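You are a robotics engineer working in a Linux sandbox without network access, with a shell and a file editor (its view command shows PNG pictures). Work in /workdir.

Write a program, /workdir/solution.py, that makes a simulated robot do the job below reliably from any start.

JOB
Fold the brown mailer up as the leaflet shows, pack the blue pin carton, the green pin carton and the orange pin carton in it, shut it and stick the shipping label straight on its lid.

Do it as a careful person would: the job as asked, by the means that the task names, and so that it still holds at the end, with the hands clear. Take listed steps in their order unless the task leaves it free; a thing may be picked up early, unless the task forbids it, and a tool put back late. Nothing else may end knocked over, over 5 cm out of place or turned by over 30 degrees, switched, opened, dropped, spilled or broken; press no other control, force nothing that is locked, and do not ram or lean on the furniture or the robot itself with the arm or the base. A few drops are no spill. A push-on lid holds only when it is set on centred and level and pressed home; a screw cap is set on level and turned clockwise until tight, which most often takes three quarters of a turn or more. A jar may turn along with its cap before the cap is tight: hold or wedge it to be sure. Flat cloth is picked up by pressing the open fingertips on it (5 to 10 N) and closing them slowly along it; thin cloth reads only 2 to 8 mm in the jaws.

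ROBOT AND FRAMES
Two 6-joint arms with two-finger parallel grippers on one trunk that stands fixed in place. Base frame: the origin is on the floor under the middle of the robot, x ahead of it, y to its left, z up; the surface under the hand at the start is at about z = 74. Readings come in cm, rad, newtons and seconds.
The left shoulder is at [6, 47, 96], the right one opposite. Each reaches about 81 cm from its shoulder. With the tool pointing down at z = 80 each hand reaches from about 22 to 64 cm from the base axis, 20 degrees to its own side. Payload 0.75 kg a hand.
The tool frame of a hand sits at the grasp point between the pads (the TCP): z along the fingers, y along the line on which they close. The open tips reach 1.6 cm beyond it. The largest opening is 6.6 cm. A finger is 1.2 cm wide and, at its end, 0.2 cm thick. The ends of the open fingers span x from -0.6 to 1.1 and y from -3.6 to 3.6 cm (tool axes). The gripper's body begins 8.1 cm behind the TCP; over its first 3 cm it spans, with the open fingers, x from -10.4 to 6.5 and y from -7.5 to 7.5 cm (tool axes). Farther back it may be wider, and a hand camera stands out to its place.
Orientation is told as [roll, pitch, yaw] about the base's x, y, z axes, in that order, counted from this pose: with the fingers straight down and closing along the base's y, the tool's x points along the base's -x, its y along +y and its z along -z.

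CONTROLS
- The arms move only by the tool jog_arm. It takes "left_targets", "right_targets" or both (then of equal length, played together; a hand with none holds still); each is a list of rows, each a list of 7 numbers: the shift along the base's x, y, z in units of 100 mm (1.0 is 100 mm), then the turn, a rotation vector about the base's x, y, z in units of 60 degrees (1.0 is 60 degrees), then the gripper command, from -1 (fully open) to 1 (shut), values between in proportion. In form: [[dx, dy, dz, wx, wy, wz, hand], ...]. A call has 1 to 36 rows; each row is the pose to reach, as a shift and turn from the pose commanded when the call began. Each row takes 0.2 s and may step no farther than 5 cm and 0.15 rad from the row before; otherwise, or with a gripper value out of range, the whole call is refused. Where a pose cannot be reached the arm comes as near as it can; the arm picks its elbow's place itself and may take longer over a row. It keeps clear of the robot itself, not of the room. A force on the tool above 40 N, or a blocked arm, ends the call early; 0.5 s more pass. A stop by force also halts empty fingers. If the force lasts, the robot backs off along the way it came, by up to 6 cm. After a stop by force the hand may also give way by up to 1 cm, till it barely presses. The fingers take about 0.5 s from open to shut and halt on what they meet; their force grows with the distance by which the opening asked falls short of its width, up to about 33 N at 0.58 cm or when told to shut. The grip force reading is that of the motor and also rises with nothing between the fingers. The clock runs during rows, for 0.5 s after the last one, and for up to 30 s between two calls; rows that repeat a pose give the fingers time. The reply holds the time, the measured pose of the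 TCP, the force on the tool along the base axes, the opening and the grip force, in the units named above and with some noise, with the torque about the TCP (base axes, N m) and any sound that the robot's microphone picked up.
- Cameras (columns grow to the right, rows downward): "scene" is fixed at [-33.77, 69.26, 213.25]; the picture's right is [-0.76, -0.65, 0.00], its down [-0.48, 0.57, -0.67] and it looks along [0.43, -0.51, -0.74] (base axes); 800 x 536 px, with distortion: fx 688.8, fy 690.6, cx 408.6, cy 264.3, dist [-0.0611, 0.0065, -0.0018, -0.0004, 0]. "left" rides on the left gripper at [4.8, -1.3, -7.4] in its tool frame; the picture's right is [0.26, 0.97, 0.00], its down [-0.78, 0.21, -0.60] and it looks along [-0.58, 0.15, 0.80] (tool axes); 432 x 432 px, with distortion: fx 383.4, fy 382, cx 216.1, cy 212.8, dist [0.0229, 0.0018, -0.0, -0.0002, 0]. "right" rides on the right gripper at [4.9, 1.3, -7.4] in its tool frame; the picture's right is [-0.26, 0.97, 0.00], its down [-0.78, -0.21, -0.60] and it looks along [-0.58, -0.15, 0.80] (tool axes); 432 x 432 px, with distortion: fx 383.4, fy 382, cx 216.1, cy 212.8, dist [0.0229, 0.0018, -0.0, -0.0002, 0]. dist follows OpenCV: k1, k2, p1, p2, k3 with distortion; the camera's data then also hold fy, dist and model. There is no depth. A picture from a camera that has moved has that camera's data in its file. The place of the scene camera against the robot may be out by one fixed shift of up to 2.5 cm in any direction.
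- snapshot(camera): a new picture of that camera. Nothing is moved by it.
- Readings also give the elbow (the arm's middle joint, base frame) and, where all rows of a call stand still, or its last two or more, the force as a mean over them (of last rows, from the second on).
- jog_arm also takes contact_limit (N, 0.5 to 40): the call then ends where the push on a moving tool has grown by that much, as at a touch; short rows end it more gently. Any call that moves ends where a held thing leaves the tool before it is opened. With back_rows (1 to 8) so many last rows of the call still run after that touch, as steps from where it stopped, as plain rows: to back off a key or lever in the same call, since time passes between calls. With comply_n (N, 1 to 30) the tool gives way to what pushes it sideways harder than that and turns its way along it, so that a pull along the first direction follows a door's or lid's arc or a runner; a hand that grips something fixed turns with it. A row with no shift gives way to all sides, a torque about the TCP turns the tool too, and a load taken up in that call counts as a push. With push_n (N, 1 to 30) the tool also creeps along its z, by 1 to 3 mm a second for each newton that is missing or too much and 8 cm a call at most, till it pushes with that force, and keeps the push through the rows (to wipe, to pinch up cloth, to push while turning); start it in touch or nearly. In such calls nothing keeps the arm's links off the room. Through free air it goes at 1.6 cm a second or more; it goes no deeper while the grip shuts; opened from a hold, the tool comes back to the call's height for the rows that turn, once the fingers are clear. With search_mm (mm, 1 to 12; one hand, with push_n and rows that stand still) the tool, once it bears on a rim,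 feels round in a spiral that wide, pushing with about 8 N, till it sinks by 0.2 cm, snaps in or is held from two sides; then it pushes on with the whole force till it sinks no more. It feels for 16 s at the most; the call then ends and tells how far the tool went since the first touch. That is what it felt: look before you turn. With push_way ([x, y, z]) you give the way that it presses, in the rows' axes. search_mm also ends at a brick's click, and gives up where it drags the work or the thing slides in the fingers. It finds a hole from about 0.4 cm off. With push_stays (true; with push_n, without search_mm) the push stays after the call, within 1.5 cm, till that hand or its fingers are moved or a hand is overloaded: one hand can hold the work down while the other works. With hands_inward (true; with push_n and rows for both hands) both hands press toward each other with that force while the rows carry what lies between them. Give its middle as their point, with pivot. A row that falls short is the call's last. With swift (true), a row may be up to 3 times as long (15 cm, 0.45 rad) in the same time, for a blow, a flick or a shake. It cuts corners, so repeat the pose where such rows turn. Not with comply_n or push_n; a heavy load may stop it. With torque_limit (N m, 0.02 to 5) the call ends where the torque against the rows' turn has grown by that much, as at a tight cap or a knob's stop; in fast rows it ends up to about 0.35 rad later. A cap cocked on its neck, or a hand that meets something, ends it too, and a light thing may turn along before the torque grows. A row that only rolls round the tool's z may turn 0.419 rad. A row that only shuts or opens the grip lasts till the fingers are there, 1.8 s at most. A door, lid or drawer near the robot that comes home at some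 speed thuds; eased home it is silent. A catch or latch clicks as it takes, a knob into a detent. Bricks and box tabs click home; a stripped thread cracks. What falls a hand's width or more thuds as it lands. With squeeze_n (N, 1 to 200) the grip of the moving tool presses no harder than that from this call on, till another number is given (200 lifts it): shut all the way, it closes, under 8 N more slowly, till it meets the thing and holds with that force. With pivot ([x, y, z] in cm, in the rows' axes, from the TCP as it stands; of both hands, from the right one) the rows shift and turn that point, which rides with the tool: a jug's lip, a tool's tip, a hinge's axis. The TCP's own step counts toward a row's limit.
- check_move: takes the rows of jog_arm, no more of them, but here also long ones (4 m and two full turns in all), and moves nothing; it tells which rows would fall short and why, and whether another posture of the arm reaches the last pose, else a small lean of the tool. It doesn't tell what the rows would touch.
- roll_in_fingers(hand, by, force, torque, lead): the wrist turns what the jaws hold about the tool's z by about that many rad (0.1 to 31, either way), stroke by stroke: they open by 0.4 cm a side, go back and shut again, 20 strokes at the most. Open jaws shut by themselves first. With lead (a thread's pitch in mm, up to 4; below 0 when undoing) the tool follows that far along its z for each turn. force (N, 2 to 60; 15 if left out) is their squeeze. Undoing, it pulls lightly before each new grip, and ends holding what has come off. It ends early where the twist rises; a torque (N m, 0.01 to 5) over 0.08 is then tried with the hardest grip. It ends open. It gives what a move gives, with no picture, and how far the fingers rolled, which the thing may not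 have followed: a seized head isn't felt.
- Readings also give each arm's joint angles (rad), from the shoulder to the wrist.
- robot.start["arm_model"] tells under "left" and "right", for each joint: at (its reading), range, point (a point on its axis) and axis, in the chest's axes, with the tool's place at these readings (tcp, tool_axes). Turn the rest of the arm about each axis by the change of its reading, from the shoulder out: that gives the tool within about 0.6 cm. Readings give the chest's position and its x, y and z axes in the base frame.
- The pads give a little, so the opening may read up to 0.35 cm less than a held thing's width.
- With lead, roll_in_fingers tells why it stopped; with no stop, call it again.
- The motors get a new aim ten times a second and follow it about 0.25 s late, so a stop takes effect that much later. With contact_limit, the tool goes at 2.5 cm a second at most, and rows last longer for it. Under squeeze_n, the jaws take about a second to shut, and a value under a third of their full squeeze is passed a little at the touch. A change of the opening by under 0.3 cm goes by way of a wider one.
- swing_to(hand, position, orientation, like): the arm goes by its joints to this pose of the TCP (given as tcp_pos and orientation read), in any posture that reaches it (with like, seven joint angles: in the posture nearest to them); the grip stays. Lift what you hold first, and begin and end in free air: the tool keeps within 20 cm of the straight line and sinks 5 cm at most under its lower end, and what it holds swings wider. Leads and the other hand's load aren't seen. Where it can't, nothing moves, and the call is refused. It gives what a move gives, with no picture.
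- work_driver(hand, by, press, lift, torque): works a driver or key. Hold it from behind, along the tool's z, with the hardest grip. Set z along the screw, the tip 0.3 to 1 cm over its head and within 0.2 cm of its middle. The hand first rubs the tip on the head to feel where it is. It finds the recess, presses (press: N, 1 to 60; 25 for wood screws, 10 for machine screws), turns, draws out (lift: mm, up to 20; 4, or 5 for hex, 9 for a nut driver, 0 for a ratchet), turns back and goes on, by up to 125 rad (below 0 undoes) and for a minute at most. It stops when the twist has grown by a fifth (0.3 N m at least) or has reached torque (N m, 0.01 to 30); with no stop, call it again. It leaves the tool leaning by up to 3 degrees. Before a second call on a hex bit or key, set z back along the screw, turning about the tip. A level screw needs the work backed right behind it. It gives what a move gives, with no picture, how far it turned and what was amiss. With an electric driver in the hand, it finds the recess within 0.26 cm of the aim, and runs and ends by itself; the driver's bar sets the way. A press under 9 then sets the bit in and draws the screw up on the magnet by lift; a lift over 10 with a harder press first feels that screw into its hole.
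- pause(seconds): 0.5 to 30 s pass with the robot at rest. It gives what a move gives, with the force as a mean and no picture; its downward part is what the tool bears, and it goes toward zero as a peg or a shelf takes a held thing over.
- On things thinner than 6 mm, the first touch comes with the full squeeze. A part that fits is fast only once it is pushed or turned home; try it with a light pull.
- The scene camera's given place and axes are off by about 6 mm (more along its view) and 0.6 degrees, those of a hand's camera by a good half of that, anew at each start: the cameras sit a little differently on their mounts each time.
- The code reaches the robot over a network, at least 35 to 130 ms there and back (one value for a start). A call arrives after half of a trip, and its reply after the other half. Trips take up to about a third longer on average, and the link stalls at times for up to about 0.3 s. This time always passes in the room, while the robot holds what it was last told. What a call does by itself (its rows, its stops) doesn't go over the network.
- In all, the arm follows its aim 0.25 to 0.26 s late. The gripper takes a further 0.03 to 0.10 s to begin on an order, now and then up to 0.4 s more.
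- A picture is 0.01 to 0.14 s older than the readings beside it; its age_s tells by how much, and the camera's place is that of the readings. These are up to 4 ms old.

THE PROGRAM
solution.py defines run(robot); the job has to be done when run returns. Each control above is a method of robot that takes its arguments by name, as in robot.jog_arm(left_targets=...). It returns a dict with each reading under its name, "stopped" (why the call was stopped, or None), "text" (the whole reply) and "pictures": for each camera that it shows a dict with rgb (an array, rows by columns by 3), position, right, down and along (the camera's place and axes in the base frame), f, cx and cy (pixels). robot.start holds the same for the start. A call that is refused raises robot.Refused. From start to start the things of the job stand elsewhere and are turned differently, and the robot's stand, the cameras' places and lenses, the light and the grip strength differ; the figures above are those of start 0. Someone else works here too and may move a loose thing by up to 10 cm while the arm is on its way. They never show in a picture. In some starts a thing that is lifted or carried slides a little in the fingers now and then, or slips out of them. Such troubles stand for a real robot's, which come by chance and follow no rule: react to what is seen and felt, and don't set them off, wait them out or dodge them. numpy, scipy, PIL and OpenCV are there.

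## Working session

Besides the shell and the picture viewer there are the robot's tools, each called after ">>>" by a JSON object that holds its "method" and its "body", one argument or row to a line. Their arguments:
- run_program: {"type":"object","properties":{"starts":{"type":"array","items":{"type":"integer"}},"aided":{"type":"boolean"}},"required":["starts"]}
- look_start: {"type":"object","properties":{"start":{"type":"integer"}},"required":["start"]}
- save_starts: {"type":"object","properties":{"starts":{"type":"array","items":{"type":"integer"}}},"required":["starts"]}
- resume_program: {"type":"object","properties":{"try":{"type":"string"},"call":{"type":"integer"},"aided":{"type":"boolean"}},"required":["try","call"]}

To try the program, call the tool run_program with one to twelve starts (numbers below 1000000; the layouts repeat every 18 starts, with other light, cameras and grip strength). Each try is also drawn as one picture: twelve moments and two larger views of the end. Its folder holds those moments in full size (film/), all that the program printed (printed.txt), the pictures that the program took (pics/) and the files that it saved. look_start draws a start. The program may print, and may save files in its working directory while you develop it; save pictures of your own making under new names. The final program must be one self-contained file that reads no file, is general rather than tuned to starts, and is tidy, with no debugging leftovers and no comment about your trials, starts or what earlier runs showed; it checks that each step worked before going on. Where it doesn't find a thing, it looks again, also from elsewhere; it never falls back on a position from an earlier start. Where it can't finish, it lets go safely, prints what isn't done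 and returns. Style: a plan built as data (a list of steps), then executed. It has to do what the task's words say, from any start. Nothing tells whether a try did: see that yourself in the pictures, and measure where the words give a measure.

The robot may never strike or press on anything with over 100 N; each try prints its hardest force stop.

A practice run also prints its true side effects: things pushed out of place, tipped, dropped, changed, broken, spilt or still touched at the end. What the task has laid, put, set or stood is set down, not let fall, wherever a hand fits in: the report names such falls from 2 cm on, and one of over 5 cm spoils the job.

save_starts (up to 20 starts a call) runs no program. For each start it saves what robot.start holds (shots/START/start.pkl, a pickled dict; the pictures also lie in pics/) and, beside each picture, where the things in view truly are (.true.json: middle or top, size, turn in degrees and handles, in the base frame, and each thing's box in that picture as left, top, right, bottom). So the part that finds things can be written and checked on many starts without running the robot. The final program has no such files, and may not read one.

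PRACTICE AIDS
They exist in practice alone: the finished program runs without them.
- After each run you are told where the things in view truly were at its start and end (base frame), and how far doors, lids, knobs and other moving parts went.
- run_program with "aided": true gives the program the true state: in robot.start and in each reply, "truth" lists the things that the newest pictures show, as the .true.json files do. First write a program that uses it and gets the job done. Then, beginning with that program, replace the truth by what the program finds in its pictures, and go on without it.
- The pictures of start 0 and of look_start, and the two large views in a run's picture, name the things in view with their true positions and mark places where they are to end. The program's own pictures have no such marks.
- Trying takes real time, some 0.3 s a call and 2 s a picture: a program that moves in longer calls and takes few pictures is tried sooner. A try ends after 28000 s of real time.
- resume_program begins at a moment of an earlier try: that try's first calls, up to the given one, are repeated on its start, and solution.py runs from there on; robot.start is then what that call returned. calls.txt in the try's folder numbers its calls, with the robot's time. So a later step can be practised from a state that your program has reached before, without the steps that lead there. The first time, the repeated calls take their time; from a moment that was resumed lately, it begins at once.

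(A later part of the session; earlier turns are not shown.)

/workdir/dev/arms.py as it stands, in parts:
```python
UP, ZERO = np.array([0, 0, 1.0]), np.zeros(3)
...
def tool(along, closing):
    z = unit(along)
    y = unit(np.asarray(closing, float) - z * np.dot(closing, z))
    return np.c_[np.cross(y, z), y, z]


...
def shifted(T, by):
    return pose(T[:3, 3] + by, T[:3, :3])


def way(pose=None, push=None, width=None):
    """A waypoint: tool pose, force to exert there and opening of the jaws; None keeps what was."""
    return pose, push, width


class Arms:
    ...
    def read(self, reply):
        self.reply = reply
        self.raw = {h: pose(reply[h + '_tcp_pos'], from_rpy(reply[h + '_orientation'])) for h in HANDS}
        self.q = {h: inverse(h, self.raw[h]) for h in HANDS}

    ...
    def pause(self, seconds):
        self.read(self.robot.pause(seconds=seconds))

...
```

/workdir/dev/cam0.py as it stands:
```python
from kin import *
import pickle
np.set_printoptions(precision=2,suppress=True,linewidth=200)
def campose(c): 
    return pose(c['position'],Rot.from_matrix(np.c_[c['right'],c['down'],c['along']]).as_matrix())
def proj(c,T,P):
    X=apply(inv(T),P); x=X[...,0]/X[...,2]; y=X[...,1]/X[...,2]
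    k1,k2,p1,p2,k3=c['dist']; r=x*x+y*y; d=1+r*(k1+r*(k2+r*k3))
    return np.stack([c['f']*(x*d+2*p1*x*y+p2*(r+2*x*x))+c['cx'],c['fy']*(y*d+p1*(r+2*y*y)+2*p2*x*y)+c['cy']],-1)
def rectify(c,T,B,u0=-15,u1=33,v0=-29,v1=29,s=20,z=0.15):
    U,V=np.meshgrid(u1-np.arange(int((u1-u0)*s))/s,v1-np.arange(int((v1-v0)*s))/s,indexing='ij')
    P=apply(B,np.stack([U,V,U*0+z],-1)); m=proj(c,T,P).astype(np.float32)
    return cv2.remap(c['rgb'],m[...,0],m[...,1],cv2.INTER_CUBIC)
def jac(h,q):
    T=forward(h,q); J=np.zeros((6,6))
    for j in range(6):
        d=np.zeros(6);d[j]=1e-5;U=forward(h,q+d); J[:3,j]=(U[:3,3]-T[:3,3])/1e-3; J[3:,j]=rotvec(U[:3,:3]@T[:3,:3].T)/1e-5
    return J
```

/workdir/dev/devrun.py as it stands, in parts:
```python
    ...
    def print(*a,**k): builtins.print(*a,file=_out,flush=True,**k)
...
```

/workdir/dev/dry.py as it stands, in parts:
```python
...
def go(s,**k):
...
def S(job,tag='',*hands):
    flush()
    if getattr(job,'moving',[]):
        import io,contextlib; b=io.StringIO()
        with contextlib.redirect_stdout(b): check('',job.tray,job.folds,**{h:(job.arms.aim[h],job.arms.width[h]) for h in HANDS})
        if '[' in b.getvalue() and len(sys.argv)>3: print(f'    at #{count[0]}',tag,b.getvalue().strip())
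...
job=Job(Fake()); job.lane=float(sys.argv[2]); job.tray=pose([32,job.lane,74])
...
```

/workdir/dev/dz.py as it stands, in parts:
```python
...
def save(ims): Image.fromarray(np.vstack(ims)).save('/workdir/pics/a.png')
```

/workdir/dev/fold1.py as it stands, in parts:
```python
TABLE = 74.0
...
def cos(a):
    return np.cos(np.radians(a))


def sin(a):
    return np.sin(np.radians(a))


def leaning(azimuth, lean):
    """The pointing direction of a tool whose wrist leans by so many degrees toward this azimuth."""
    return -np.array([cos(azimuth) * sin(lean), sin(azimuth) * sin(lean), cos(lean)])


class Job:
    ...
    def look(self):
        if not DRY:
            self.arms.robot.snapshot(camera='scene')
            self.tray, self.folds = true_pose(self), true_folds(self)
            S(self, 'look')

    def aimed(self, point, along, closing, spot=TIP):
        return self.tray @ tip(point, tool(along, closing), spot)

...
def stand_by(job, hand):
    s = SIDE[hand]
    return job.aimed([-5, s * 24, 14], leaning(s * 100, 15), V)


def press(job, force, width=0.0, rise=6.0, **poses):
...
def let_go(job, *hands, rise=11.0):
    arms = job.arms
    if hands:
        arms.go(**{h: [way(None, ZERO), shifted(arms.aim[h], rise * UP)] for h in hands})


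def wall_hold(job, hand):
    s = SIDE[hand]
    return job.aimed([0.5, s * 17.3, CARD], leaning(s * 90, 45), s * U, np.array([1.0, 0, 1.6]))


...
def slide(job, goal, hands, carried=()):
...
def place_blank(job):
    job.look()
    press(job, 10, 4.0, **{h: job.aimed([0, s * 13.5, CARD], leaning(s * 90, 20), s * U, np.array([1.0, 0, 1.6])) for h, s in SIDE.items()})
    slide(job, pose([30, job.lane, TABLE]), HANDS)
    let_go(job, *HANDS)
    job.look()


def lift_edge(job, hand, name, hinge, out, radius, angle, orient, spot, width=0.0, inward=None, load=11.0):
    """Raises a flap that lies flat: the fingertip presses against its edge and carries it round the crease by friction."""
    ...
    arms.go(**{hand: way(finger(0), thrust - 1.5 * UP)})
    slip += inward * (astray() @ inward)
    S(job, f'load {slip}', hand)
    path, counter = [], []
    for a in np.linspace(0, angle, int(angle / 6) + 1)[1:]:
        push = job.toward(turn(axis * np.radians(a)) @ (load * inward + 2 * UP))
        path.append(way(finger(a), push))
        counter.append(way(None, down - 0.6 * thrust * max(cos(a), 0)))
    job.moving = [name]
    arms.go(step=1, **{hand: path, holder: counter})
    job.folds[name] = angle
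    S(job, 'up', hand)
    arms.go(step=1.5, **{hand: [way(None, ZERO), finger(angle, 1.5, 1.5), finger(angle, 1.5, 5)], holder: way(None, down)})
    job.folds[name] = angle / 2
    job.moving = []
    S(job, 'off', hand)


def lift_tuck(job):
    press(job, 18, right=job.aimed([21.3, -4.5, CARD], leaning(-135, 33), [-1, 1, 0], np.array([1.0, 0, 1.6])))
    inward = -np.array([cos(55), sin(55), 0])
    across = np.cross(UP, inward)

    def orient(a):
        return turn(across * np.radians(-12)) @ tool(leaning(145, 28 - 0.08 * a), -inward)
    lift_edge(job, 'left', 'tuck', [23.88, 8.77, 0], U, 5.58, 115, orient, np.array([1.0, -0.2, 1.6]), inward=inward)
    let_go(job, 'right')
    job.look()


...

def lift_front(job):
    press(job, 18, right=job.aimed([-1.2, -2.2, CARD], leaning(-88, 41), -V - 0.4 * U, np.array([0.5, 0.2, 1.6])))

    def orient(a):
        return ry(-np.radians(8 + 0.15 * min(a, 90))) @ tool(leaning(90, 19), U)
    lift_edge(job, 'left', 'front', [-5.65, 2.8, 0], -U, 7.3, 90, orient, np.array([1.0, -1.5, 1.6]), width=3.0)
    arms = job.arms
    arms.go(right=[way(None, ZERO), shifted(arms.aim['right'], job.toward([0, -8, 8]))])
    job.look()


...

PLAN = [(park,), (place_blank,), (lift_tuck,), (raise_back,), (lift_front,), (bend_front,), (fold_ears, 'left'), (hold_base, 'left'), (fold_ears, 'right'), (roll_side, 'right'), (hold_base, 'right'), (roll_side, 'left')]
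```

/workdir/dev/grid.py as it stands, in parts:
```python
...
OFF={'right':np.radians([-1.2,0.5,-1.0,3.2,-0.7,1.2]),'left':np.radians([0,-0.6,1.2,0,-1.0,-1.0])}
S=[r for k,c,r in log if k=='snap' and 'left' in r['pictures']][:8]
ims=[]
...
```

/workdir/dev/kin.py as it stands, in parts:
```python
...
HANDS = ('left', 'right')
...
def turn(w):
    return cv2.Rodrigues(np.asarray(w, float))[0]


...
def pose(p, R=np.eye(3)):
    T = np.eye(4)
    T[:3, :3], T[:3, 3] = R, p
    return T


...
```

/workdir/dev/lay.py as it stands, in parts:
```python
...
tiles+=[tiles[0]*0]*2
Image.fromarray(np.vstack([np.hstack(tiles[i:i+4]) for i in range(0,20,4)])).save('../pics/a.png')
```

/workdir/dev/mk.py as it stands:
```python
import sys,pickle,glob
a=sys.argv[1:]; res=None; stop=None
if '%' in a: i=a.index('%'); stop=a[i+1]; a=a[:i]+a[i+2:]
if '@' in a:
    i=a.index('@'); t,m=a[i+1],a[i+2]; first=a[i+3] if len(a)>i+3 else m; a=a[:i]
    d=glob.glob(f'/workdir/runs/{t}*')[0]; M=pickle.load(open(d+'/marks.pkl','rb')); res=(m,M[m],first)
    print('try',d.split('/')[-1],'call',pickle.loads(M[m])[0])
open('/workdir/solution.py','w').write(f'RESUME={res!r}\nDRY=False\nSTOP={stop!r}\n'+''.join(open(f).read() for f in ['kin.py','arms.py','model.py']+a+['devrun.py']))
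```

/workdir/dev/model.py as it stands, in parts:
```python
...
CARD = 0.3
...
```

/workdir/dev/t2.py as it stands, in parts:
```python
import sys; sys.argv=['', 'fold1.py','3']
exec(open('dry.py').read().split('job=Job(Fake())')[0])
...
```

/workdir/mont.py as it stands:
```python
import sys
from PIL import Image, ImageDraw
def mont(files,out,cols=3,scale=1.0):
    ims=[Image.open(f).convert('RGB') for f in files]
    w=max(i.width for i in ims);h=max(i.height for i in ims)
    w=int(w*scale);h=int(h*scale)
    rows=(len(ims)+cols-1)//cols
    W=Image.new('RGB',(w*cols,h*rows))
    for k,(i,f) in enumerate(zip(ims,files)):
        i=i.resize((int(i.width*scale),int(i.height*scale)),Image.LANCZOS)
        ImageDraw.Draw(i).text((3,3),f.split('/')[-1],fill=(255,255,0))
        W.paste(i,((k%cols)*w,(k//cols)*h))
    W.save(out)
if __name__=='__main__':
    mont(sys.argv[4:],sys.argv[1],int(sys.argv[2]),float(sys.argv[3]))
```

>>> {"method": "run_program", "body": {
  "starts": [7],
  "aided": true
}}

```text
start 7: the program ran to its end; ended at 102 s after 55 calls; force stops 0; side effects: none; picture: runs/013_start7/film.png
truly, at the start (base frame, cm): brown mailer middle [34.5, -1.0, 74.1], turned -88.0 degrees; blue pin carton middle [51.0, 28.6, 74.8], turned -180.0 degrees; brown mailer inside top [34.9, -1.0, 74.3], turned -88.0 degrees; green pin carton middle [52.8, 21.8, 74.8], turned -9.0 degrees; orange pin carton middle [55.2, 35.8, 74.8], turned -17.0 degrees; shipping label middle [43.1, -52.7, 81.5], turned -108.0 degrees; brown mailer right outer wall middle [35.1, -15.5, 74.1], turned to -0.0 degrees (shut 90.0, open 0.0); brown mailer left inner wall middle [33.7, 21.4, 74.1], turned to 0.0 degrees (shut 90.0, open 0.0); brown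 mailer right front ear middle [25.8, -14.4, 74.1], turned to -0.0 degrees (shut 90.0, open 0.0); brown mailer left wall top middle [33.8, 17.5, 74.1], turned to 0.0 degrees (shut 90.0, open 0.0); brown mailer right wall top middle [35.2, -19.5, 74.1], turned to 0.0 degrees (shut 90.0, open 0.0); brown mailer front wall middle [25.2, -1.4, 74.1], turned to -0.0 degrees (shut 90.0, open 0.0); brown mailer right back ear middle [44.2, -13.7, 74.1], turned to 0.0 degrees (shut 90.0, open 0.0); brown mailer left outer wall middle [34.0, 13.5, 74.1], turned to -0.0 degrees (shut 90.0, open 0.0); brown mailer back wall middle [43.8, -0.7, 74.1], turned to -0.0 degrees (shut 90.0, open 0.0); brown mailer left back ear middle [43.2, 12.3, 74.1], turned to 0.0 degrees (shut 90.0, open 0.0)
truly, at the end (base frame, cm): brown mailer middle [39.2, 2.6, 74.2], turned -79.0 degrees; blue pin carton middle [34.3, 48.1, 74.8], turned -90.0 degrees; brown mailer inside top [39.6, 2.7, 74.3], turned -79.0 degrees; green pin carton middle [26.4, 47.9, 74.8], turned 90.0 degrees; orange pin carton middle [42.4, 48.6, 74.8], turned -91.0 degrees; shipping label middle [43.1, -52.7, 81.5], turned -108.0 degrees; brown mailer left inner wall middle [34.8, 24.6, 74.2], turned to -0.0 degrees (shut 90.0, open 0.0); brown mailer right inner wall middle [43.7, -19.3, 74.2], turned to -0.0 degrees (shut 90.0, open 0.0); brown mailer left wall top middle [35.6, 20.8, 74.2], turned to 0.2 degrees (shut 90.0, open 0.0); brown mailer right wall top middle [42.9, -15.5, 74.2], turned to 0.8 degrees (shut 90.0, open 0.0); brown mailer right front ear middle [32.8, -11.9, 74.2], turned to 0.0 degrees (shut 90.0, open 0.0); brown mailer right outer wall middle [42.1, -11.6, 74.2], turned to -0.0 degrees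 (shut 90.0, open 0.0); brown mailer left outer wall middle [36.4, 16.9, 74.2], turned to 0.0 degrees (shut 90.0, open 0.0); brown mailer left back ear middle [45.6, 17.2, 74.2], turned to 0.0 degrees (shut 90.0, open 0.0); brown mailer left front ear middle [27.7, 13.6, 74.2], turned to 0.0 degrees (shut 90.0, open 0.0); brown mailer left lid wing middle [54.8, 18.5, 74.2], turned to 0.0 degrees (shut 90.0, open 0.0)
truly, parts that move: brown mailer right outer wall turns from 90 (shut) to 0 (open) degrees: -0 at the start, -0.1 to -0 on the way, -0 at the end; brown mailer left inner wall turns from 90 (shut) to 0 (open) degrees: 0 at the start, 0 to 0 on the way, -0 at the end; brown mailer right front ear turns from 90 (shut) to 0 (open) degrees: -0 at the start, -0 to -0 on the way, 0 at the end; brown mailer left wall top turns from 90 (shut) to 0 (open) degrees: 0 at the start, 0 to 0.3 on the way, 0.2 at the end; brown mailer right wall top turns from 90 (shut) to 0 (open) degrees: 0 at the start, 0 to 1 on the way, 0.8 at the end; brown mailer front wall turns from 90 (shut) to 0 (open) degrees: -0 at the start, -0 to 0.1 on the way, 0.1 at the end; brown mailer right back ear turns from 90 (shut) to 0 (open) degrees: 0 at the start, 0 to 0.1 on the way, 0.1 at the end; brown mailer left outer wall turns from 90 (shut) to 0 (open) degrees: -0 at the start, -0 to -0 on the way, 0 at the end
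```

```bash
cd /workdir; cat $(ls -d runs/* | tail -1)/out.txt
```

```text
== park call 0 t 0.0
[1] look | [34.5, -1.0, 74.1] y2 t0 
[2] look | [34.5, -1.0, 74.1] y2 t0 
[4] orange pin carton l: e[ 0.14  0.01 -0.09] F[1. 1. 6.] w2.96 | [34.5, -1.0, 74.1] y2 t0 
[7] look | [34.5, -1.0, 74.1] y2 t0 
[9] blue pin carton l: e[-0.23  0.18 -0.2 ] F[-0.  1.  4.] w2.96 | [34.5, -1.0, 74.1] y2 t0 
[12] look | [34.5, -1.0, 74.1] y2 t0 
[14] green pin carton l: e[ 0.15  0.03 -0.12] F[-1. -0.  4.] w2.96 | [34.5, -1.0, 74.1] y2 t0 
== place_blank call 16 t 32.5
[17] look | [34.5, -1.0, 74.1] y2 t0 
[21] press l: e[ 0.01  0.01 -0.01] F[ 0. -1. 12.] w4.03 r: e[ 0.01 -0.01  0.  ] F[-1. -1. 14.] w3.99 | [34.5, -1.0, 74.1] y2 t0 
[22] slid l: e[0.07 0.03 0.01] F[ 2. -2.  5.] w4.05 r: e[ 0.11 -0.37 -0.05] F[2. 3. 2.] w4.03 | [30.9, 2.3, 74.1] y1 t0 
[24] look | [30.8, 2.3, 74.2] y1 t0 
== lift_tuck call 24 t 43.3
[28] press r: e[-0.   -0.04 -0.01] F[ 6.  7. 16.] w0.0 | [30.8, 2.3, 74.2] y1 t0 
[32] land [0.   0.   0.03] l: e[-0.01  0.18  0.03] F[-13.   8.  16.] w0.0 | [30.8, 2.3, 74.2] y1 t0 
[34] load [0.11 0.16 0.03] l: e[-0.07  0.02 -0.01] F[-4. 15.  6.] w0.0 | [30.8, 2.3, 74.2] y1 t0 
[35] up l: e[-2.15 -2.12 -1.31] F[ 5. -4. -2.] w0.0 | [30.8, 2.3, 74.2] y1 t0 
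[36] off l: e[ 0.05  0.13 -0.77] F[-1.  0. -2.] w0.0 | [30.8, 2.3, 74.2] y1 t0 
[38] look | [30.8, 2.3, 74.2] y1 t0 
== raise_back call 38 t 64.3
[44] press r: e[ 0.01 -0.03 -0.04] F[-3. -4. 21.] w4.94 | [30.9, 2.5, 74.2] y1 t0 
[46] pinched l: e[ 0.03  0.2  -0.74] F[ 8. -5. -3.] w0.0 | [30.9, 2.5, 74.2] y1 t0 
[47] upright l: e[-0.02 -0.11 -0.09] F[ 4. -3. -1.] w0.0 r: e[ 0.   -0.02 -0.03] F[-2. -3. 13.] w4.96 | [30.9, 2.5, 74.2] y1 t0 
[48] slid r: e[-0.5   0.11  0.04] F[-5. -3. 19.] w4.87 | [39.1, 2.7, 74.2] y11 t0 
[49] over l: e[ 0.03 -0.06 -0.14] F[ 3. -2. -1.] w0.0 r: e[-0.5   0.11  0.04] F[-4. -2. 14.] w4.87 | [39.1, 2.7, 74.2] y11 t0 
[51] back l: e[ 0.01  0.12 -0.25] F[-9.  4. -2.] w0.0 r: e[-0.49  0.11  0.04] F[-3. -1. 14.] w4.87 | [39.1, 2.7, 74.2] y11 t0 
[55] look | [39.2, 2.6, 74.2] y11 t0 
== lift_front call 55 t 102.0
```

View /workdir/runs/013_start7/film.png

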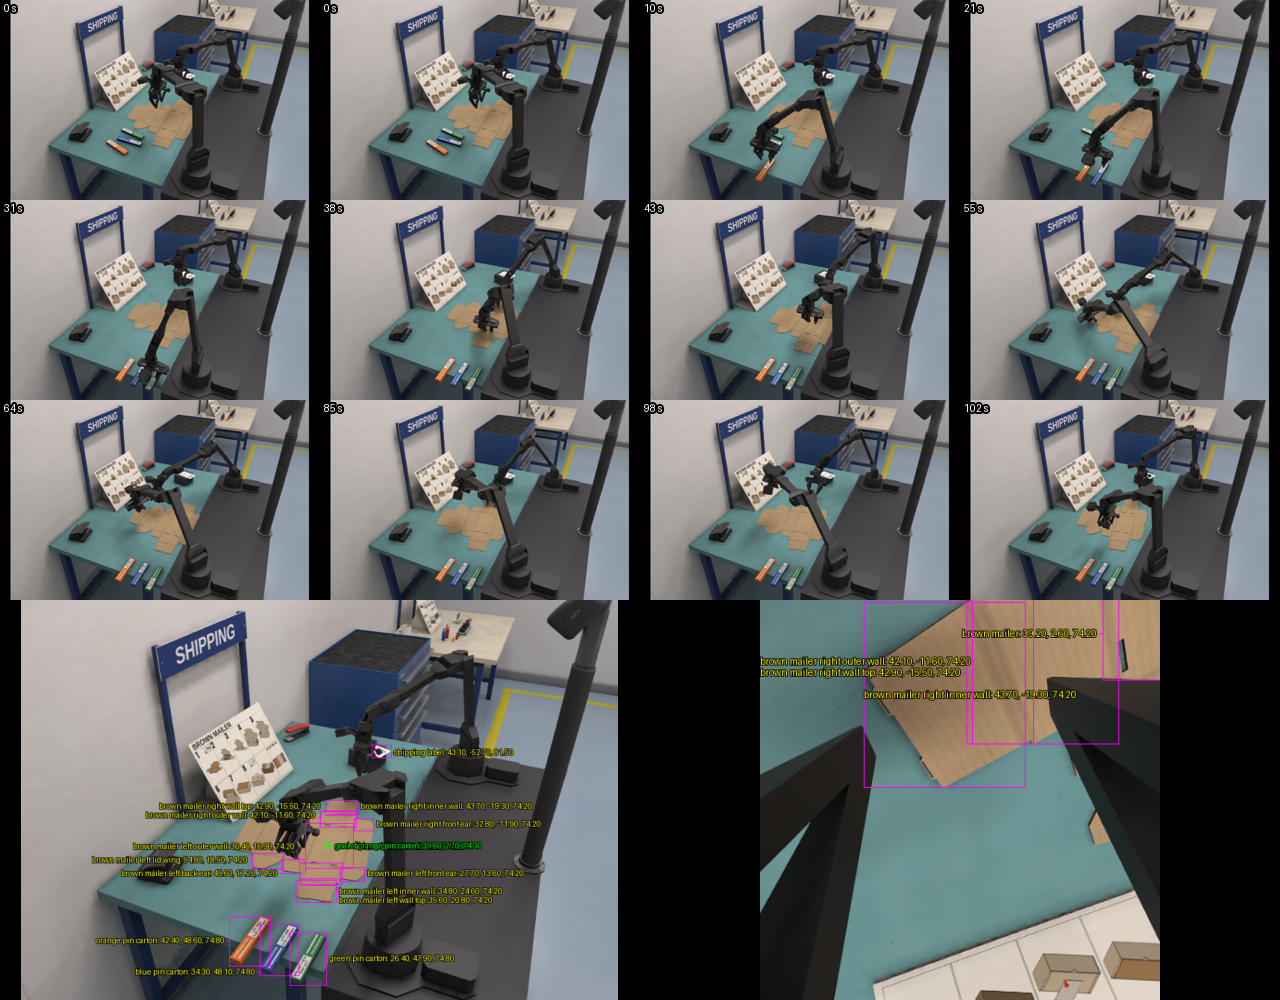

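```bash
cd /workdir; sed -n 24,40p runs/013_start7/calls.txt | cut -c1-150; cat runs/009_start7/out.txt | head -50 | cut -c1-170
```

```text
24 43.5 s snapshot
25 45.1 s jog_arm
26 46.4 s jog_arm
27 47.5 s jog_arm
28 48.5 s jog_arm
29 50.4 s jog_arm
30 51.6 s jog_arm
31 52.4 s jog_arm
32 53.5 s jog_arm
33 54.9 s jog_arm
34 55.7 s jog_arm
35 60.2 s jog_arm
36 62.3 s jog_arm
37 64.3 s jog_arm
38 64.5 s snapshot
39 67.2 s jog_arm
40 69.4 s jog_arm
[ -1.3  10.2 -18.7] [10]  l err [-0.   -0.01  0.01] rot [-0.4 -0.5  0.1] F [  2.4 -11.5  12.7] w 0.0[10]  r err [-0.    0.01  0.01] rot [-0.1 -0.1 -0. ] F [-1.6  7.2 21.9
[ 3.7  0.4 -6.8] [11]  l err [0.11 0.5  0.03] rot [-0.2 -0.3  0.3] F [ 0.9 -0.3 -0.5] w 0.0[11]  r err [-0.01 -0.01 -0.01] rot [-0.2  0.  -0.1] F [-4.8 -2.5  8. ] w 0.0
[ 10.4  -6.4 -22.3] [12]  l err [0.16 0.13 0.01] rot [-0.4 -0.7  0.1] F [-0.3  0.9 -0.2] w 0.0[12]  r err [ 0.04 -0.02 -0.02] rot [-0.2  0.2 -0.1] F [-10.7  -8.3  23.4] w
[ -1.3  -9.9 -18.1] [13]  l err [-0.59 -0.72 -0.01] rot [-0.4 -0.  -1.4] F [ 0.8 -0.2  0.1] w 0.0[13]  r err [ 0.03 -0.04 -0.01] rot [-0.2  0.2 -0.1] F [ -2.3 -11.7  25.6
[  8.5  -3.7 -16.9] [14]  l err [-0.    0.16  0.  ] rot [-0.2 -0.4 -0.2] F [-1.9  0.9  1.4] w 0.0[14]  r err [ 0.02 -0.01 -0.01] rot [-0.3  0.2  0.1] F [-7.5 -3.6 18.7] w
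[ 12.3   0.2 -22.3] [15]  l err [0.39 0.44 0.01] rot [-0.4 -1.   0.3] F [-2.5 -1.6  4.3] w 0.0[15]  r err [ 0.02 -0.01 -0.01] rot [-0.3  0.1  0.1] F [-9.7  0.2 19.6] w 0.
[ 12.4   2.7 -23.1] [16]  l err [ 0.42  0.5  -0.01] rot [-0.3 -1.   0.7] F [-1.7 -2.6  3. ] w 0.0[16]  r err [ 0.02  0.   -0.01] rot [-0.3  0.1  0.1] F [-12.2   1.5  23.2
[  5.1  10.1 -20.6] [17]  l err [ 0.43  0.53 -0.01] rot [-0.4 -0.9  0.5] F [ 2.2 -7.6  9.2] w 0.0[17]  r err [ 0.01  0.01 -0.  ] rot [-0.3  0.1 -0.3] F [-6.2  7.2 25.5] w
[-12.4  -3.3 -23.3] [18]  l err [0.28 0.55 0.  ] rot [-0.3 -0.8  0.7] F [14.9  4.4 13.8] w 0.0[18]  r err [ 0.01 -0.07  0.03] rot [-0.3  0.1 -0.3] F [ 6.9 -7.8 35.3] w 0.
[ -5.8   3.1 -12. ] [19]  l err [-0.03  0.54  0.01] rot [ 0.  -0.1  0.5] F [ 5.7 -1.4  4.7] w 0.0[19]  r err [ 0.   -0.03  0.02] rot [-0.3  0.1 -0.3] F [ 1.6 -0.3 21.9] w
[ 2.6  2.5 -6.6] [20]  l err [-0.07  0.57  0.  ] rot [ 0.1 -0.1  0.2] F [ 1.1 -1.5 -0.3] w 0.0[20]  r err [ 0.01 -0.02  0.01] rot [-0.2  0.1 -0.2] F [-5.7 -0.2 11.3] w 0.
[ -6.4  -8.5 -19.4] [21]  l err [-0.4   0.18 -0.02] rot [ 0.   0.1 -0.4] F [ 5.6  6.6 11.5] w 0.0[21]  r err [ 0.01 -0.05  0.02] rot [-0.3  0.1  0.1] F [  3.8 -10.5  21.8
[ -7.5   6.7 -18.3] [22]  l err [-0.4   0.16 -0.01] rot [-0.1 -0.  -0.2] F [ 5.5 -6.5 12. ] w 0.0[22]  r err [ 0.   -0.02  0.03] rot [-0.2  0.1  0.1] F [ 2.2  3.4 25.7] w
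[ 14.2  -1.8 -25.9] [23]  l err [-0.33  0.18 -0.03] rot [ 0.   0.1 -0.2] F [-10.   -0.9   8.8] w 0.0[23]  r err [ 0.05  0.01 -0.02] rot [-0.3  0.2  0. ] F [-10.3  -2.9  2
[ -6.4  -8.8 -19.7] [24]  l err [-0.37  0.23  0.  ] rot [-0.1 -0.1 -0.2] F [ 8.2  6.7 11.2] w 0.0[24]  r err [ 0.02 -0.04 -0.  ] rot [-0.4  0.   0. ] F [  5.  -12.3  21.9
[ -8.3   7.  -19.8] [25]  l err [-0.36  0.21  0.  ] rot [-0.2 -0.1 -0.3] F [ 6.8 -5.3 16.2] w 0.0[25]  r err [ 0.01 -0.01  0.01] rot [-0.2 -0.2 -0.1] F [ 3.   3.1 31.8] w
[-0.9 -4.7 -8.7] [26]  l err [-0.53 -0.14 -0.02] rot [-0.4 -0.1 -0.6] F [0.2 1.2 0.2] w 0.0[26]  r err [ 0.02 -0.01 -0.  ] rot [-0.3 -0.   0.1] F [-2.  -8.4 13.6] w 0.0
[ -3.3   8.4 -16.5] [27]  l err [-0.58 -0.02 -0.01] rot [-0.   0.1 -0.1] F [ 0.9 -8.9  9.3] w 0.0[27]  r err [0.02 0.   0.01] rot [-0.1  0.  -0.1] F [-0.3  4.7 26.7] w 0.
[  6.6  -5.6 -15.7] [28]  l err [-0.24 -0.06 -0.01] rot [-0.2 -0.3 -0.8] F [-2.8  1.   1.2] w 0.0[28]  r err [ 0.03 -0.02 -0.01] rot [-0.1 -0.   0. ] F [-8.3 -7.4 21.4] w
[ -8.5  10.6 -24.7] [29]  l err [-0.23 -0.02 -0.01] rot [-0.4 -0.3 -0.4] F [  8.2 -12.2  15.5] w 0.0[29]  r err [0.01 0.   0.02] rot [-0.1  0.  -0.1] F [ 4.1  9.1 31.2] w
[ -4.2   8.6 -17.4] [30]  l err [-0.28 -0.02 -0.01] rot [-0.3 -0.2 -0.2] F [  4.  -10.1   9.9] w 0.0[30]  r err [ 0.01 -0.    0.01] rot [-0.1 -0.1 -0.1] F [ 0.7  5.5 24.2
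[ -5.2   8.4 -17.9] [31]  l err [-0.28  0.   -0.01] rot [-0.3 -0.3  0.2] F [ 4.1 -8.3 11.7] w 0.0[31]  r err [ 0.01 -0.    0.01] rot [-0.1 -0.1 -0.1] F [ 1.7  6.7 22.3] w
[  5.9  -4.9 -13.8] [42]  l err [-0.15 -0.26  0.07] rot [-0.2 -0.1 -0.7] F [ 1.1  0.3 -0.2] w 0.0[42]  r err [-0.1   0.01  0.06] rot [ 0.  -0.1  0.4] F [ 1.3 -1.4  2.3] w
[ -4.2  -4.  -10.5] [43]  l err [-0.35 -0.31  0.07] rot [-0.3  0.3 -0.9] F [5.3 0.3 2.3] w 0.0[43]  r err [-0.14  0.03  0.06] rot [-0.1 -0.1  0.4] F [ 5.5 -0.9  4.8] w 0.
[ 2.1 -3.7 -7.7] [44]  l err [-0.38 -0.32  0.07] rot [-0.2  0.2 -1. ] F [-0.7  0.6  2.3] w 0.0[44]  r err [-0.22  0.04  0.06] rot [-0.2 -0.3  0.6] F [ 2.9  1.2 -0.4] w 0.
[  0.8  11.9 -21.7] [45]  l err [-0.36  0.08  0.05] rot [-0.5  0.2 -0.4] F [  1.5 -11.2  11.6] w 0.0[45]  r err [-0.28  0.05  0.07] rot [ 0.4 -0.3  0.2] F [-2.2 13.8 17.1
[ 12.1   4.7 -23.5] [46]  l err [-0.33  0.11  0.02] rot [-0.6  0.5 -0. ] F [-7.1 -4.9 10.4] w 0.0[46]  r err [-0.25  0.04  0.04] rot [ 0.4 -0.1  0.3] F [-8.1  6.7 14.4] w
[  4.1   5.7 -12.7] [47]  l err [-0.29  0.12  0.03] rot [-0.5  0.2 -0.1] F [-5.7 -4.3  8.9] w 0.0[47]  r err [-0.24  0.02  0.04] rot [ 0.4 -0.1  0.1] F [-4.7  5.9 12.5] w
[  2.3  -7.9 -15. ] [48]  l err [-0.29  0.15  0.04] rot [-0.2  0.1 -0.3] F [-0.3  6.4  8.4] w 0.0[48]  r err [-0.24  0.    0.04] rot [-0.1 -0.1  0.4] F [-2.3 -6.7 10.8] w
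[  5.5   1.9 -10.6] [49]  l err [-0.27  0.16  0.03] rot [-0.3  0.4  0.1] F [-4.9 -0.9  6.3] w 0.0[49]  r err [-0.25 -0.02  0.04] rot [ 0.1 -0.1  0.6] F [-3.2  3.7  4.3] w
[  2.5   7.3 -14.1] [50]  l err [-0.22  0.29  0.02] rot [-0.1  0.2  0.2] F [ 0.  -5.2  4.5] w 0.0[50]  r err [-0.24 -0.07  0.05] rot [0.2 0.  0.2] F [-3.4  7.4 10.6] w 0.
[-3.8 -2.1 -7.8] [51]  l err [-0.33  0.29  0.04] rot [-0.1  0.4 -0.2] F [1.7 2.7 2.2] w 0.0[51]  r err [-0.24 -0.09  0.04] rot [-0.3 -0.1  0.4] F [ 2.4 -2.2  5.2] w 0.0
[ -3.1  -5.8 -12. ] [52]  l err [-0.33  0.3   0.03] rot [0.1 0.1 0. ] F [ 0.   5.6 10.1] w 0.0[52]  r err [-0.3  -0.06  0.03] rot [-0.2  0.   0.7] F [ 3.5 -3.7  6.1] w 0.
[  5.1  -2.  -10. ] [53]  l err [-0.39 -0.05  0.06] rot [-0.1  0.2 -0.5] F [-1.   0.5  0.7] w 0.0[53]  r err [-0.29 -0.04  0.03] rot [-0.3 -0.1  0.6] F [-4.9 -1.   6. ] w
[  5.8   4.5 -13.3] [54]  l err [-0.23  0.69  0.03] rot [0.1 0.3 0.7] F [-3.2 -1.5  4. ] w 0.0[54]  r err [-0.19 -0.13  0.06] rot [ 0.1 -0.1 -0. ] F [-4.2  5.   7.2] w 0.
[  9.2  -4.5 -18.6] [55]  l err [-0.2   0.7   0.03] rot [0.1 0.2 0.7] F [-2.9  5.   5.7] w 0.0[55]  r err [-0.15 -0.18  0.04] rot [ 0.1  0.  -0. ] F [-4.4 -2.8  9.6] w 0.
[  7.8  -2.3 -14.8] [56]  l err [-0.19  0.2   0.06] rot [0.1 0.1 0.1] F [-1.3  0.1  3.4] w 0.0[56]  r err [-0.15 -0.16  0.04] rot [-0.3  0.   0.2] F [-4.1 -1.3  9.1] w 0.
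[ -7.8   4.  -16. ] [57]  l err [-0.23  0.14  0.06] rot [-0.2 -0.1 -0.1] F [ 7.6 -3.6  7.1] w 0.0[57]  r err [-0.18 -0.17  0.07] rot [-0.  -0.   0.2] F [ 6.5  2.3 10.7] w
[ 10.1  -0.3 -18.4] [58]  l err [-0.23  0.16  0.02] rot [-0.2  0.1  0.1] F [-7.2 -0.6  9.2] w 0.0[58]  r err [-0.15 -0.16  0.05] rot [-0.1 -0.2  0.2] F [-2.3  2.7  6.8] w
[-13.3   3.4 -25. ] [59]  l err [-0.27  0.17  0.07] rot [-0.3  0.1  0.1] F [10.4 -1.9 18.4] w 0.0[59]  r err [-0.2  -0.16  0.05] rot [ 0.2 -0.1  0.2] F [ 9.9  2.5 19.8] w
[-11.6   0.2 -21.2] [60]  l err [-0.31  0.18  0.07] rot [-0.5  0.3  0.3] F [ 8.5 -0.4 14.2] w 0.0[60]  r err [-0.21 -0.17  0.04] rot [ 0.3 -0.2  0.1] F [12.2  0.7 14.9] w
[  2.   -8.9 -16.6] [61]  l err [-0.28  0.17  0.06] rot [-0.   0.  -0.4] F [0.7 7.3 7.4] w 0.0[61]  r err [-0.17 -0.17  0.01] rot [-0.3 -0.2  0.3] F [-1.6 -7.1 10.7] w 0.
[ -0.8  -7.8 -14.3] [62]  l err [-0.29  0.16  0.06] rot [-0.   0.1 -0.3] F [1.3 6.7 7.5] w 0.0[62]  r err [-0.18 -0.16  0.03] rot [-0.3 -0.4  0.5] F [ 1.4 -7.1  8.4] w 0.
[ 10.1  -4.6 -20.2] [63]  l err [-0.27  0.16  0.05] rot [-0.   0.1 -0.4] F [-7.8  4.2 11.2] w 0.0[63]  r err [-0.22 -0.14  0.01] rot [-0.1  0.   0.4] F [-0.7  0.1  5. ] w
```

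```bash
cd /workdir; python3 - <<'E'
import pickle
L=pickle.load(open('runs/013_start7/log.pkl','rb'))
for i in range(24,56):
    r=L[i][2]; t={x['name']:x for x in r.get('truth',[])}
    print(i,L[i][0],len(t),t.get('brown mailer tuck flap',{}).get('now'),t.get('brown mailer lid',{}).get('now'),r.get('left_tcp_pos'),r.get('left_ft_force'))
E
python3 mont.py pics/a.png 2 1.0 runs/013_start7/film/07* runs/013_start7/film/08* runs/013_start7/film/09* runs/013_start7/film/11*; ls runs/013_start7/pics
```

```text
24 snapshot 16 None None None None
25 jog_arm 16 0.0 -0.0 [30.07, 15.87, 87.03] [-0.2, 0.3, -0.2]
26 jog_arm 16 0.0 -0.0 [30.08, 15.87, 87.04] [-0.1, -0.8, -0.6]
27 jog_arm 16 0.0 0.0 [30.09, 15.87, 87.03] [1.4, -0.5, -1.5]
28 jog_arm 16 0.0 0.0 [30.1, 15.87, 87.04] [-0.6, -0.2, -1.2]
29 jog_arm 16 0.1 0.0 [61.03, 12.93, 81.81] [-5.1, 4.0, 0.9]
30 jog_arm 16 0.1 0.0 [61.11, 12.55, 76.65] [-2.8, 1.7, 2.7]
31 jog_arm 16 0.1 0.0 [61.14, 12.73, 76.26] [-6.4, 3.2, 1.8]
32 jog_arm 16 0.1 0.0 [61.15, 12.86, 75.77] [-13.0, 7.8, 16.5]
33 jog_arm 16 0.0 0.0 [60.64, 12.06, 75.75] [7.6, 9.8, 6.6]
34 jog_arm 16 0.0 0.0 [60.64, 12.04, 75.76] [-3.5, 15.2, 6.2]
35 jog_arm 16 0.7 0.0 [51.0, 9.56, 79.65] [5.4, -4.3, -1.9]
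36 jog_arm 16 0.7 0.0 [52.83, 13.05, 86.01] [-0.7, 0.1, -1.6]
37 jog_arm 16 0.7 0.0 [52.9, 13.07, 86.09] [4.6, -3.0, -1.8]
38 snapshot 16 0.7 0.0 None None
39 jog_arm 16 0.7 0.0 [55.82, 8.71, 84.55] [-7.1, 4.7, 1.1]
40 jog_arm 16 0.7 0.0 [55.9, 8.68, 84.55] [3.3, -0.8, -0.9]
41 jog_arm 16 0.7 0.0 [55.89, 8.68, 84.54] [3.1, -0.8, 0.2]
42 jog_arm 16 0.7 0.0 [55.88, 8.69, 84.53] [1.9, -1.1, -0.1]
43 jog_arm 16 0.7 0.0 [55.88, 8.69, 84.53] [2.2, -1.1, 0.1]
44 jog_arm 16 0.7 0.0 [55.87, 8.69, 84.52] [2.6, -0.6, -0.8]
45 jog_arm 16 0.7 0.0 [55.68, 6.67, 77.65] [-7.5, 4.4, 2.2]
46 jog_arm 16 0.7 0.0 [54.64, 6.84, 77.98] [8.4, -4.8, -3.0]
47 jog_arm 16 None None [36.46, 6.1, 96.99] [4.0, -3.3, -1.0]
48 jog_arm 16 None -0.0 [48.61, 7.05, 96.83] [-6.3, 2.9, -1.8]
49 jog_arm 16 None None [33.15, 6.66, 89.99] [3.0, -2.5, -0.8]
50 pause 16 None None [33.17, 6.72, 90.06] [2.4, -3.0, -2.2]
51 jog_arm 16 None -0.0 [52.16, 7.15, 96.43] [-8.7, 4.1, -2.0]
52 jog_arm 16 None -0.0 [52.21, 7.02, 96.45] [-2.6, 1.8, -0.2]
53 jog_arm 16 None -0.0 [52.61, 9.71, 100.59] [-2.3, 1.0, -1.8]
54 jog_arm 16 None None [38.83, 27.17, 89.82] [1.3, -0.2, 0.2]
55 snapshot 16 None None None None
000_left.json
000_left.png
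000_right.json
000_right.png
000_scene.json
000_scene.png
001_scene.json
001_scene.png
002_scene.json
002_scene.png
009_scene.json
009_scene.png
016_scene.json
016_scene.png
022_scene.json
022_scene.png
031_scene.json
031_scene.png
048_scene.json
048_scene.png
070_scene.json
070_scene.png
```

View /workdir/pics/a.png

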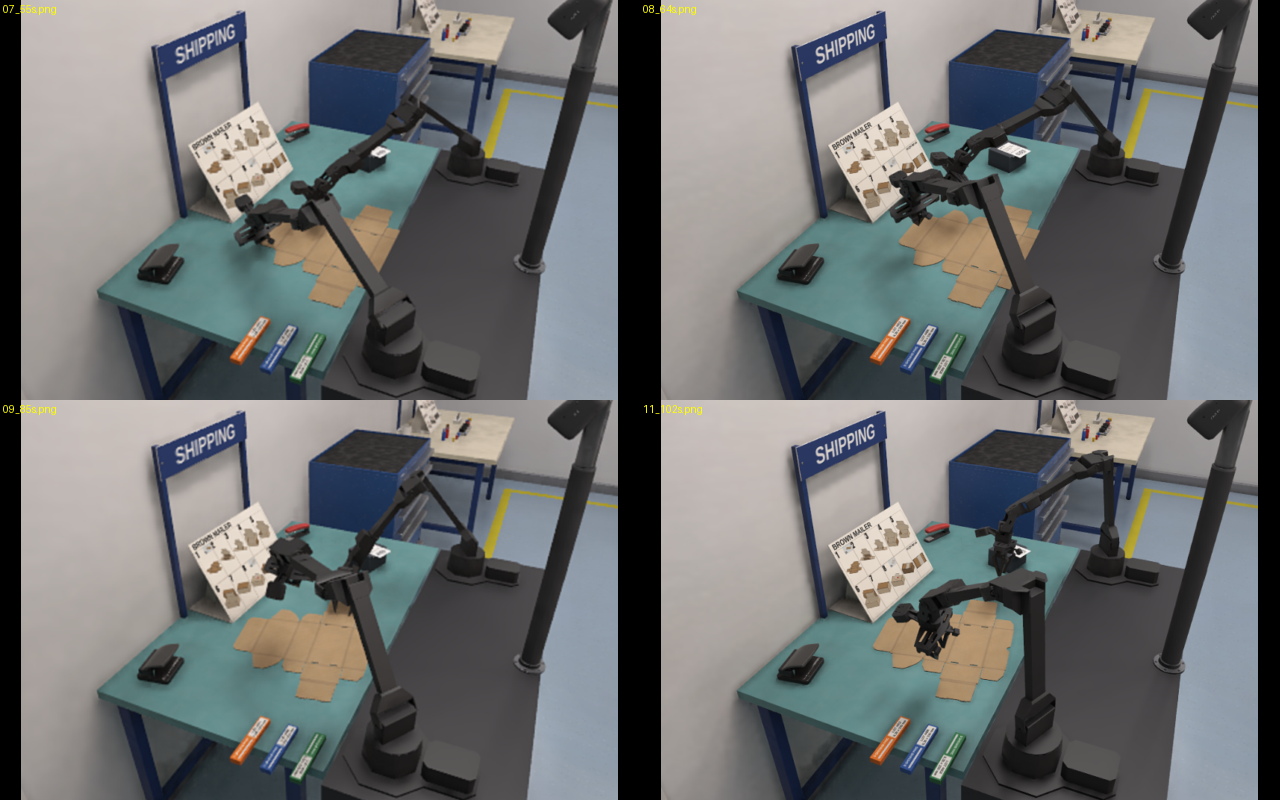

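```bash
cd /workdir/dev; cat > tab.py <<'E'
from cam0 import *
from PIL import Image
tiles=[];s=2.6
for k in range(18):
    c=pickle.load(open(f'../shots/{k}/start.pkl','rb'))['pictures']['scene']
    im=rectify(c,campose(c),pose([0,0,74]),5,95,-85,85,s,0).copy()
    for y in (-60,-40,40,50,60): cv2.line(im,(int((85-y)*s),0),(int((85-y)*s),400),(255,255,0) if y!=50 else (255,0,0))
    for x in (20,60): cv2.line(im,(0,int((95-x)*s)),(600,int((95-x)*s)),(255,255,0))
    cv2.putText(im,str(k),(5,20),0,0.7,(255,0,0),2); tiles.append(im)
tiles+=[tiles[0]*0]*2
Image.fromarray(np.vstack([np.hstack(tiles[i:i+4]) for i in range(0,20,4)])).save('../pics/a.png')
E
python3 tab.py
```

```text
(no output)
```

View /workdir/pics/a.png

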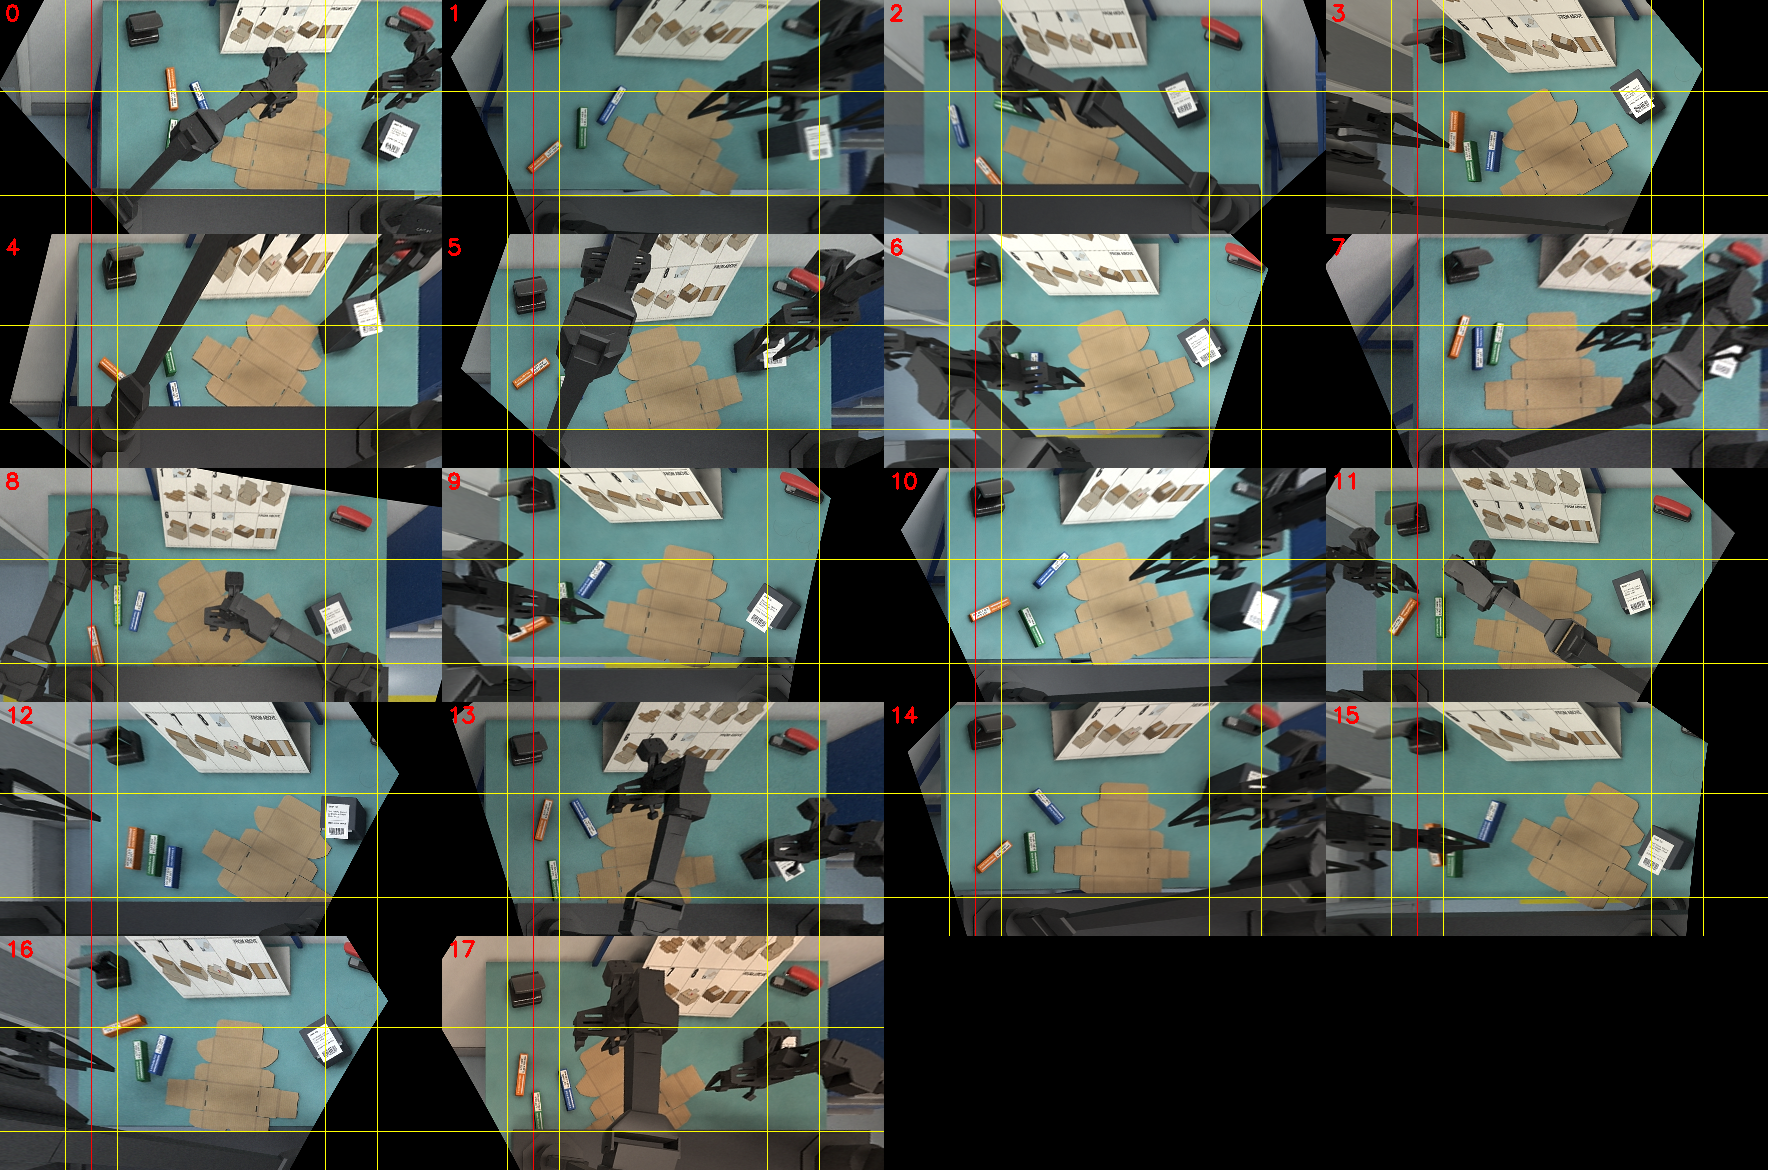

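```bash
cd /workdir/dev; python3 - <<'E'
s=open('fold1.py').read()
a=s.index("def lift_tuck"); b=s.index("def lift_front")
s=s[:a]+'''def lift_lid(job):
    press(job, 20, right=job.aimed([2.5, -1.0, CARD], leaning(-110, 33), [-1, 0.4, 0], np.array([1.0, 0, 1.6])))
    normal = np.array([cos(19), sin(19), 0])

    def orient(a):
        return turn(np.cross(UP, normal) * np.radians(8)) @ tool(leaning(109, 22), normal)
    job.moving = ['lid', 'back']
    lift_edge(job, 'left', 'back', [5.65, 11.6, 0], U, 16.8, 45, orient, np.array([1.0, 1.5, 1.6]), width=3.0, inward=-np.array([cos(30), sin(30), 0]), load=8)
    let_go(job, 'right')
    job.look()


def raise_back(job):
    arms = job.arms

    def finger(a, off=0.8, v=6.8):
        return job.aimed([5.65 + 21.8 * cos(a) + off * sin(a), v, 0.15 + 21.8 * sin(a) - off * cos(a)], leaning(90, 72), U)
    start = job.folds['back']
    arms.go(free=True, left=way(shifted(finger(start, 2.5, 14), 5 * UP), ZERO, 0.0), right=shifted(wall_hold(job, 'right'), 8 * UP))
    press(job, 14, 5.0, right=wall_hold(job, 'right'))
    arms.go(left=[finger(start, 2.5, 12), finger(start, 2.5)])
    job.moving = ['tuck', 'lid', 'back']
    for stage in (np.linspace(start, 90, 7), np.linspace(100, 140, 5)):
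        arms.go(step=3, left=[finger(a) for a in stage])
        job.folds['back'] = stage[-1]
        S(job, 'raising', 'left', 'right')
    arms.pause(4)
    arms.go(left=[finger(a) for a in range(130, 69, -10)])
    job.folds['back'] = 83
    job.moving = []
    S(job, 'back', 'left', 'right')
    arms.go(left=finger(70, v=21))
    arms.go(free=True, left=stand_by(job, 'left'))
    job.look()


def push_back(job):
    press(job, 12, 5.0, left=wall_hold(job, 'left'))
    slide(job, pose([43, job.lane, TABLE]), HANDS)
    let_go(job, *HANDS)
    job.look()


'''+s[b:]
s=s.replace("(lift_tuck,), (raise_back,),","(lift_lid,), (raise_back,), (push_back,),").replace("pose([30, job.lane","pose([32, job.lane")
s=s.replace("    job.moving = [name]\n    arms.go(step=1, **{hand: path, holder: counter})","    job.moving = [name] + ['lid'] * (name == 'back')\n    arms.go(step=1, **{hand: path[:2], holder: counter[:2]})\n    S(job, 'begun', hand)\n    arms.go(step=1, **{hand: path[2:], holder: counter[2:]})")
open('fold1.py','w').write(s)
E
python3 dry.py fold1.py 3 2>&1 | head -22; python3 mk.py fold1.py % bend_front @ 013 lift_tuck lift_lid
```

```text
<string>:39: RuntimeWarning: invalid value encountered in divide
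numpy/linalg/_linalg.py:2431: RuntimeWarning: invalid value encountered in det
  r = _umath_linalg.det(a, signature=signature)
== park () 0 # 0
== place_blank () 0 # 0
Traceback (most recent call last):
  File "/workdir/dev/dry.py", line 70, in <module>
    print('==',p[0].__name__,p[1:],round(clock[0]),'#',count[0]); p[0](job,*p[1:])
                                                                  ~~~~^^^^^^^^^^^^
  File "<string>", line 373, in place_blank
  File "<string>", line 365, in slide
  File "/workdir/dev/dry.py", line 17, in go
    before=dict(job.folds); _go(s,**k); count[0]+=1
                            ~~~^^^^^^^
  File "<string>", line 205, in go
  File "/workdir/dev/dry.py", line 62, in send
    d,a=gap(prev,T); prev=T
        ~~~^^^^^^^^
  File "<string>", line 132, in gap
  File "<string>", line 34, in rotvec
  File "scipy/spatial/transform/_rotation.pyx", line 1159, in scipy.spatial.transform._rotation.Rotation.from_matrix
try 013_start7 call 24
```

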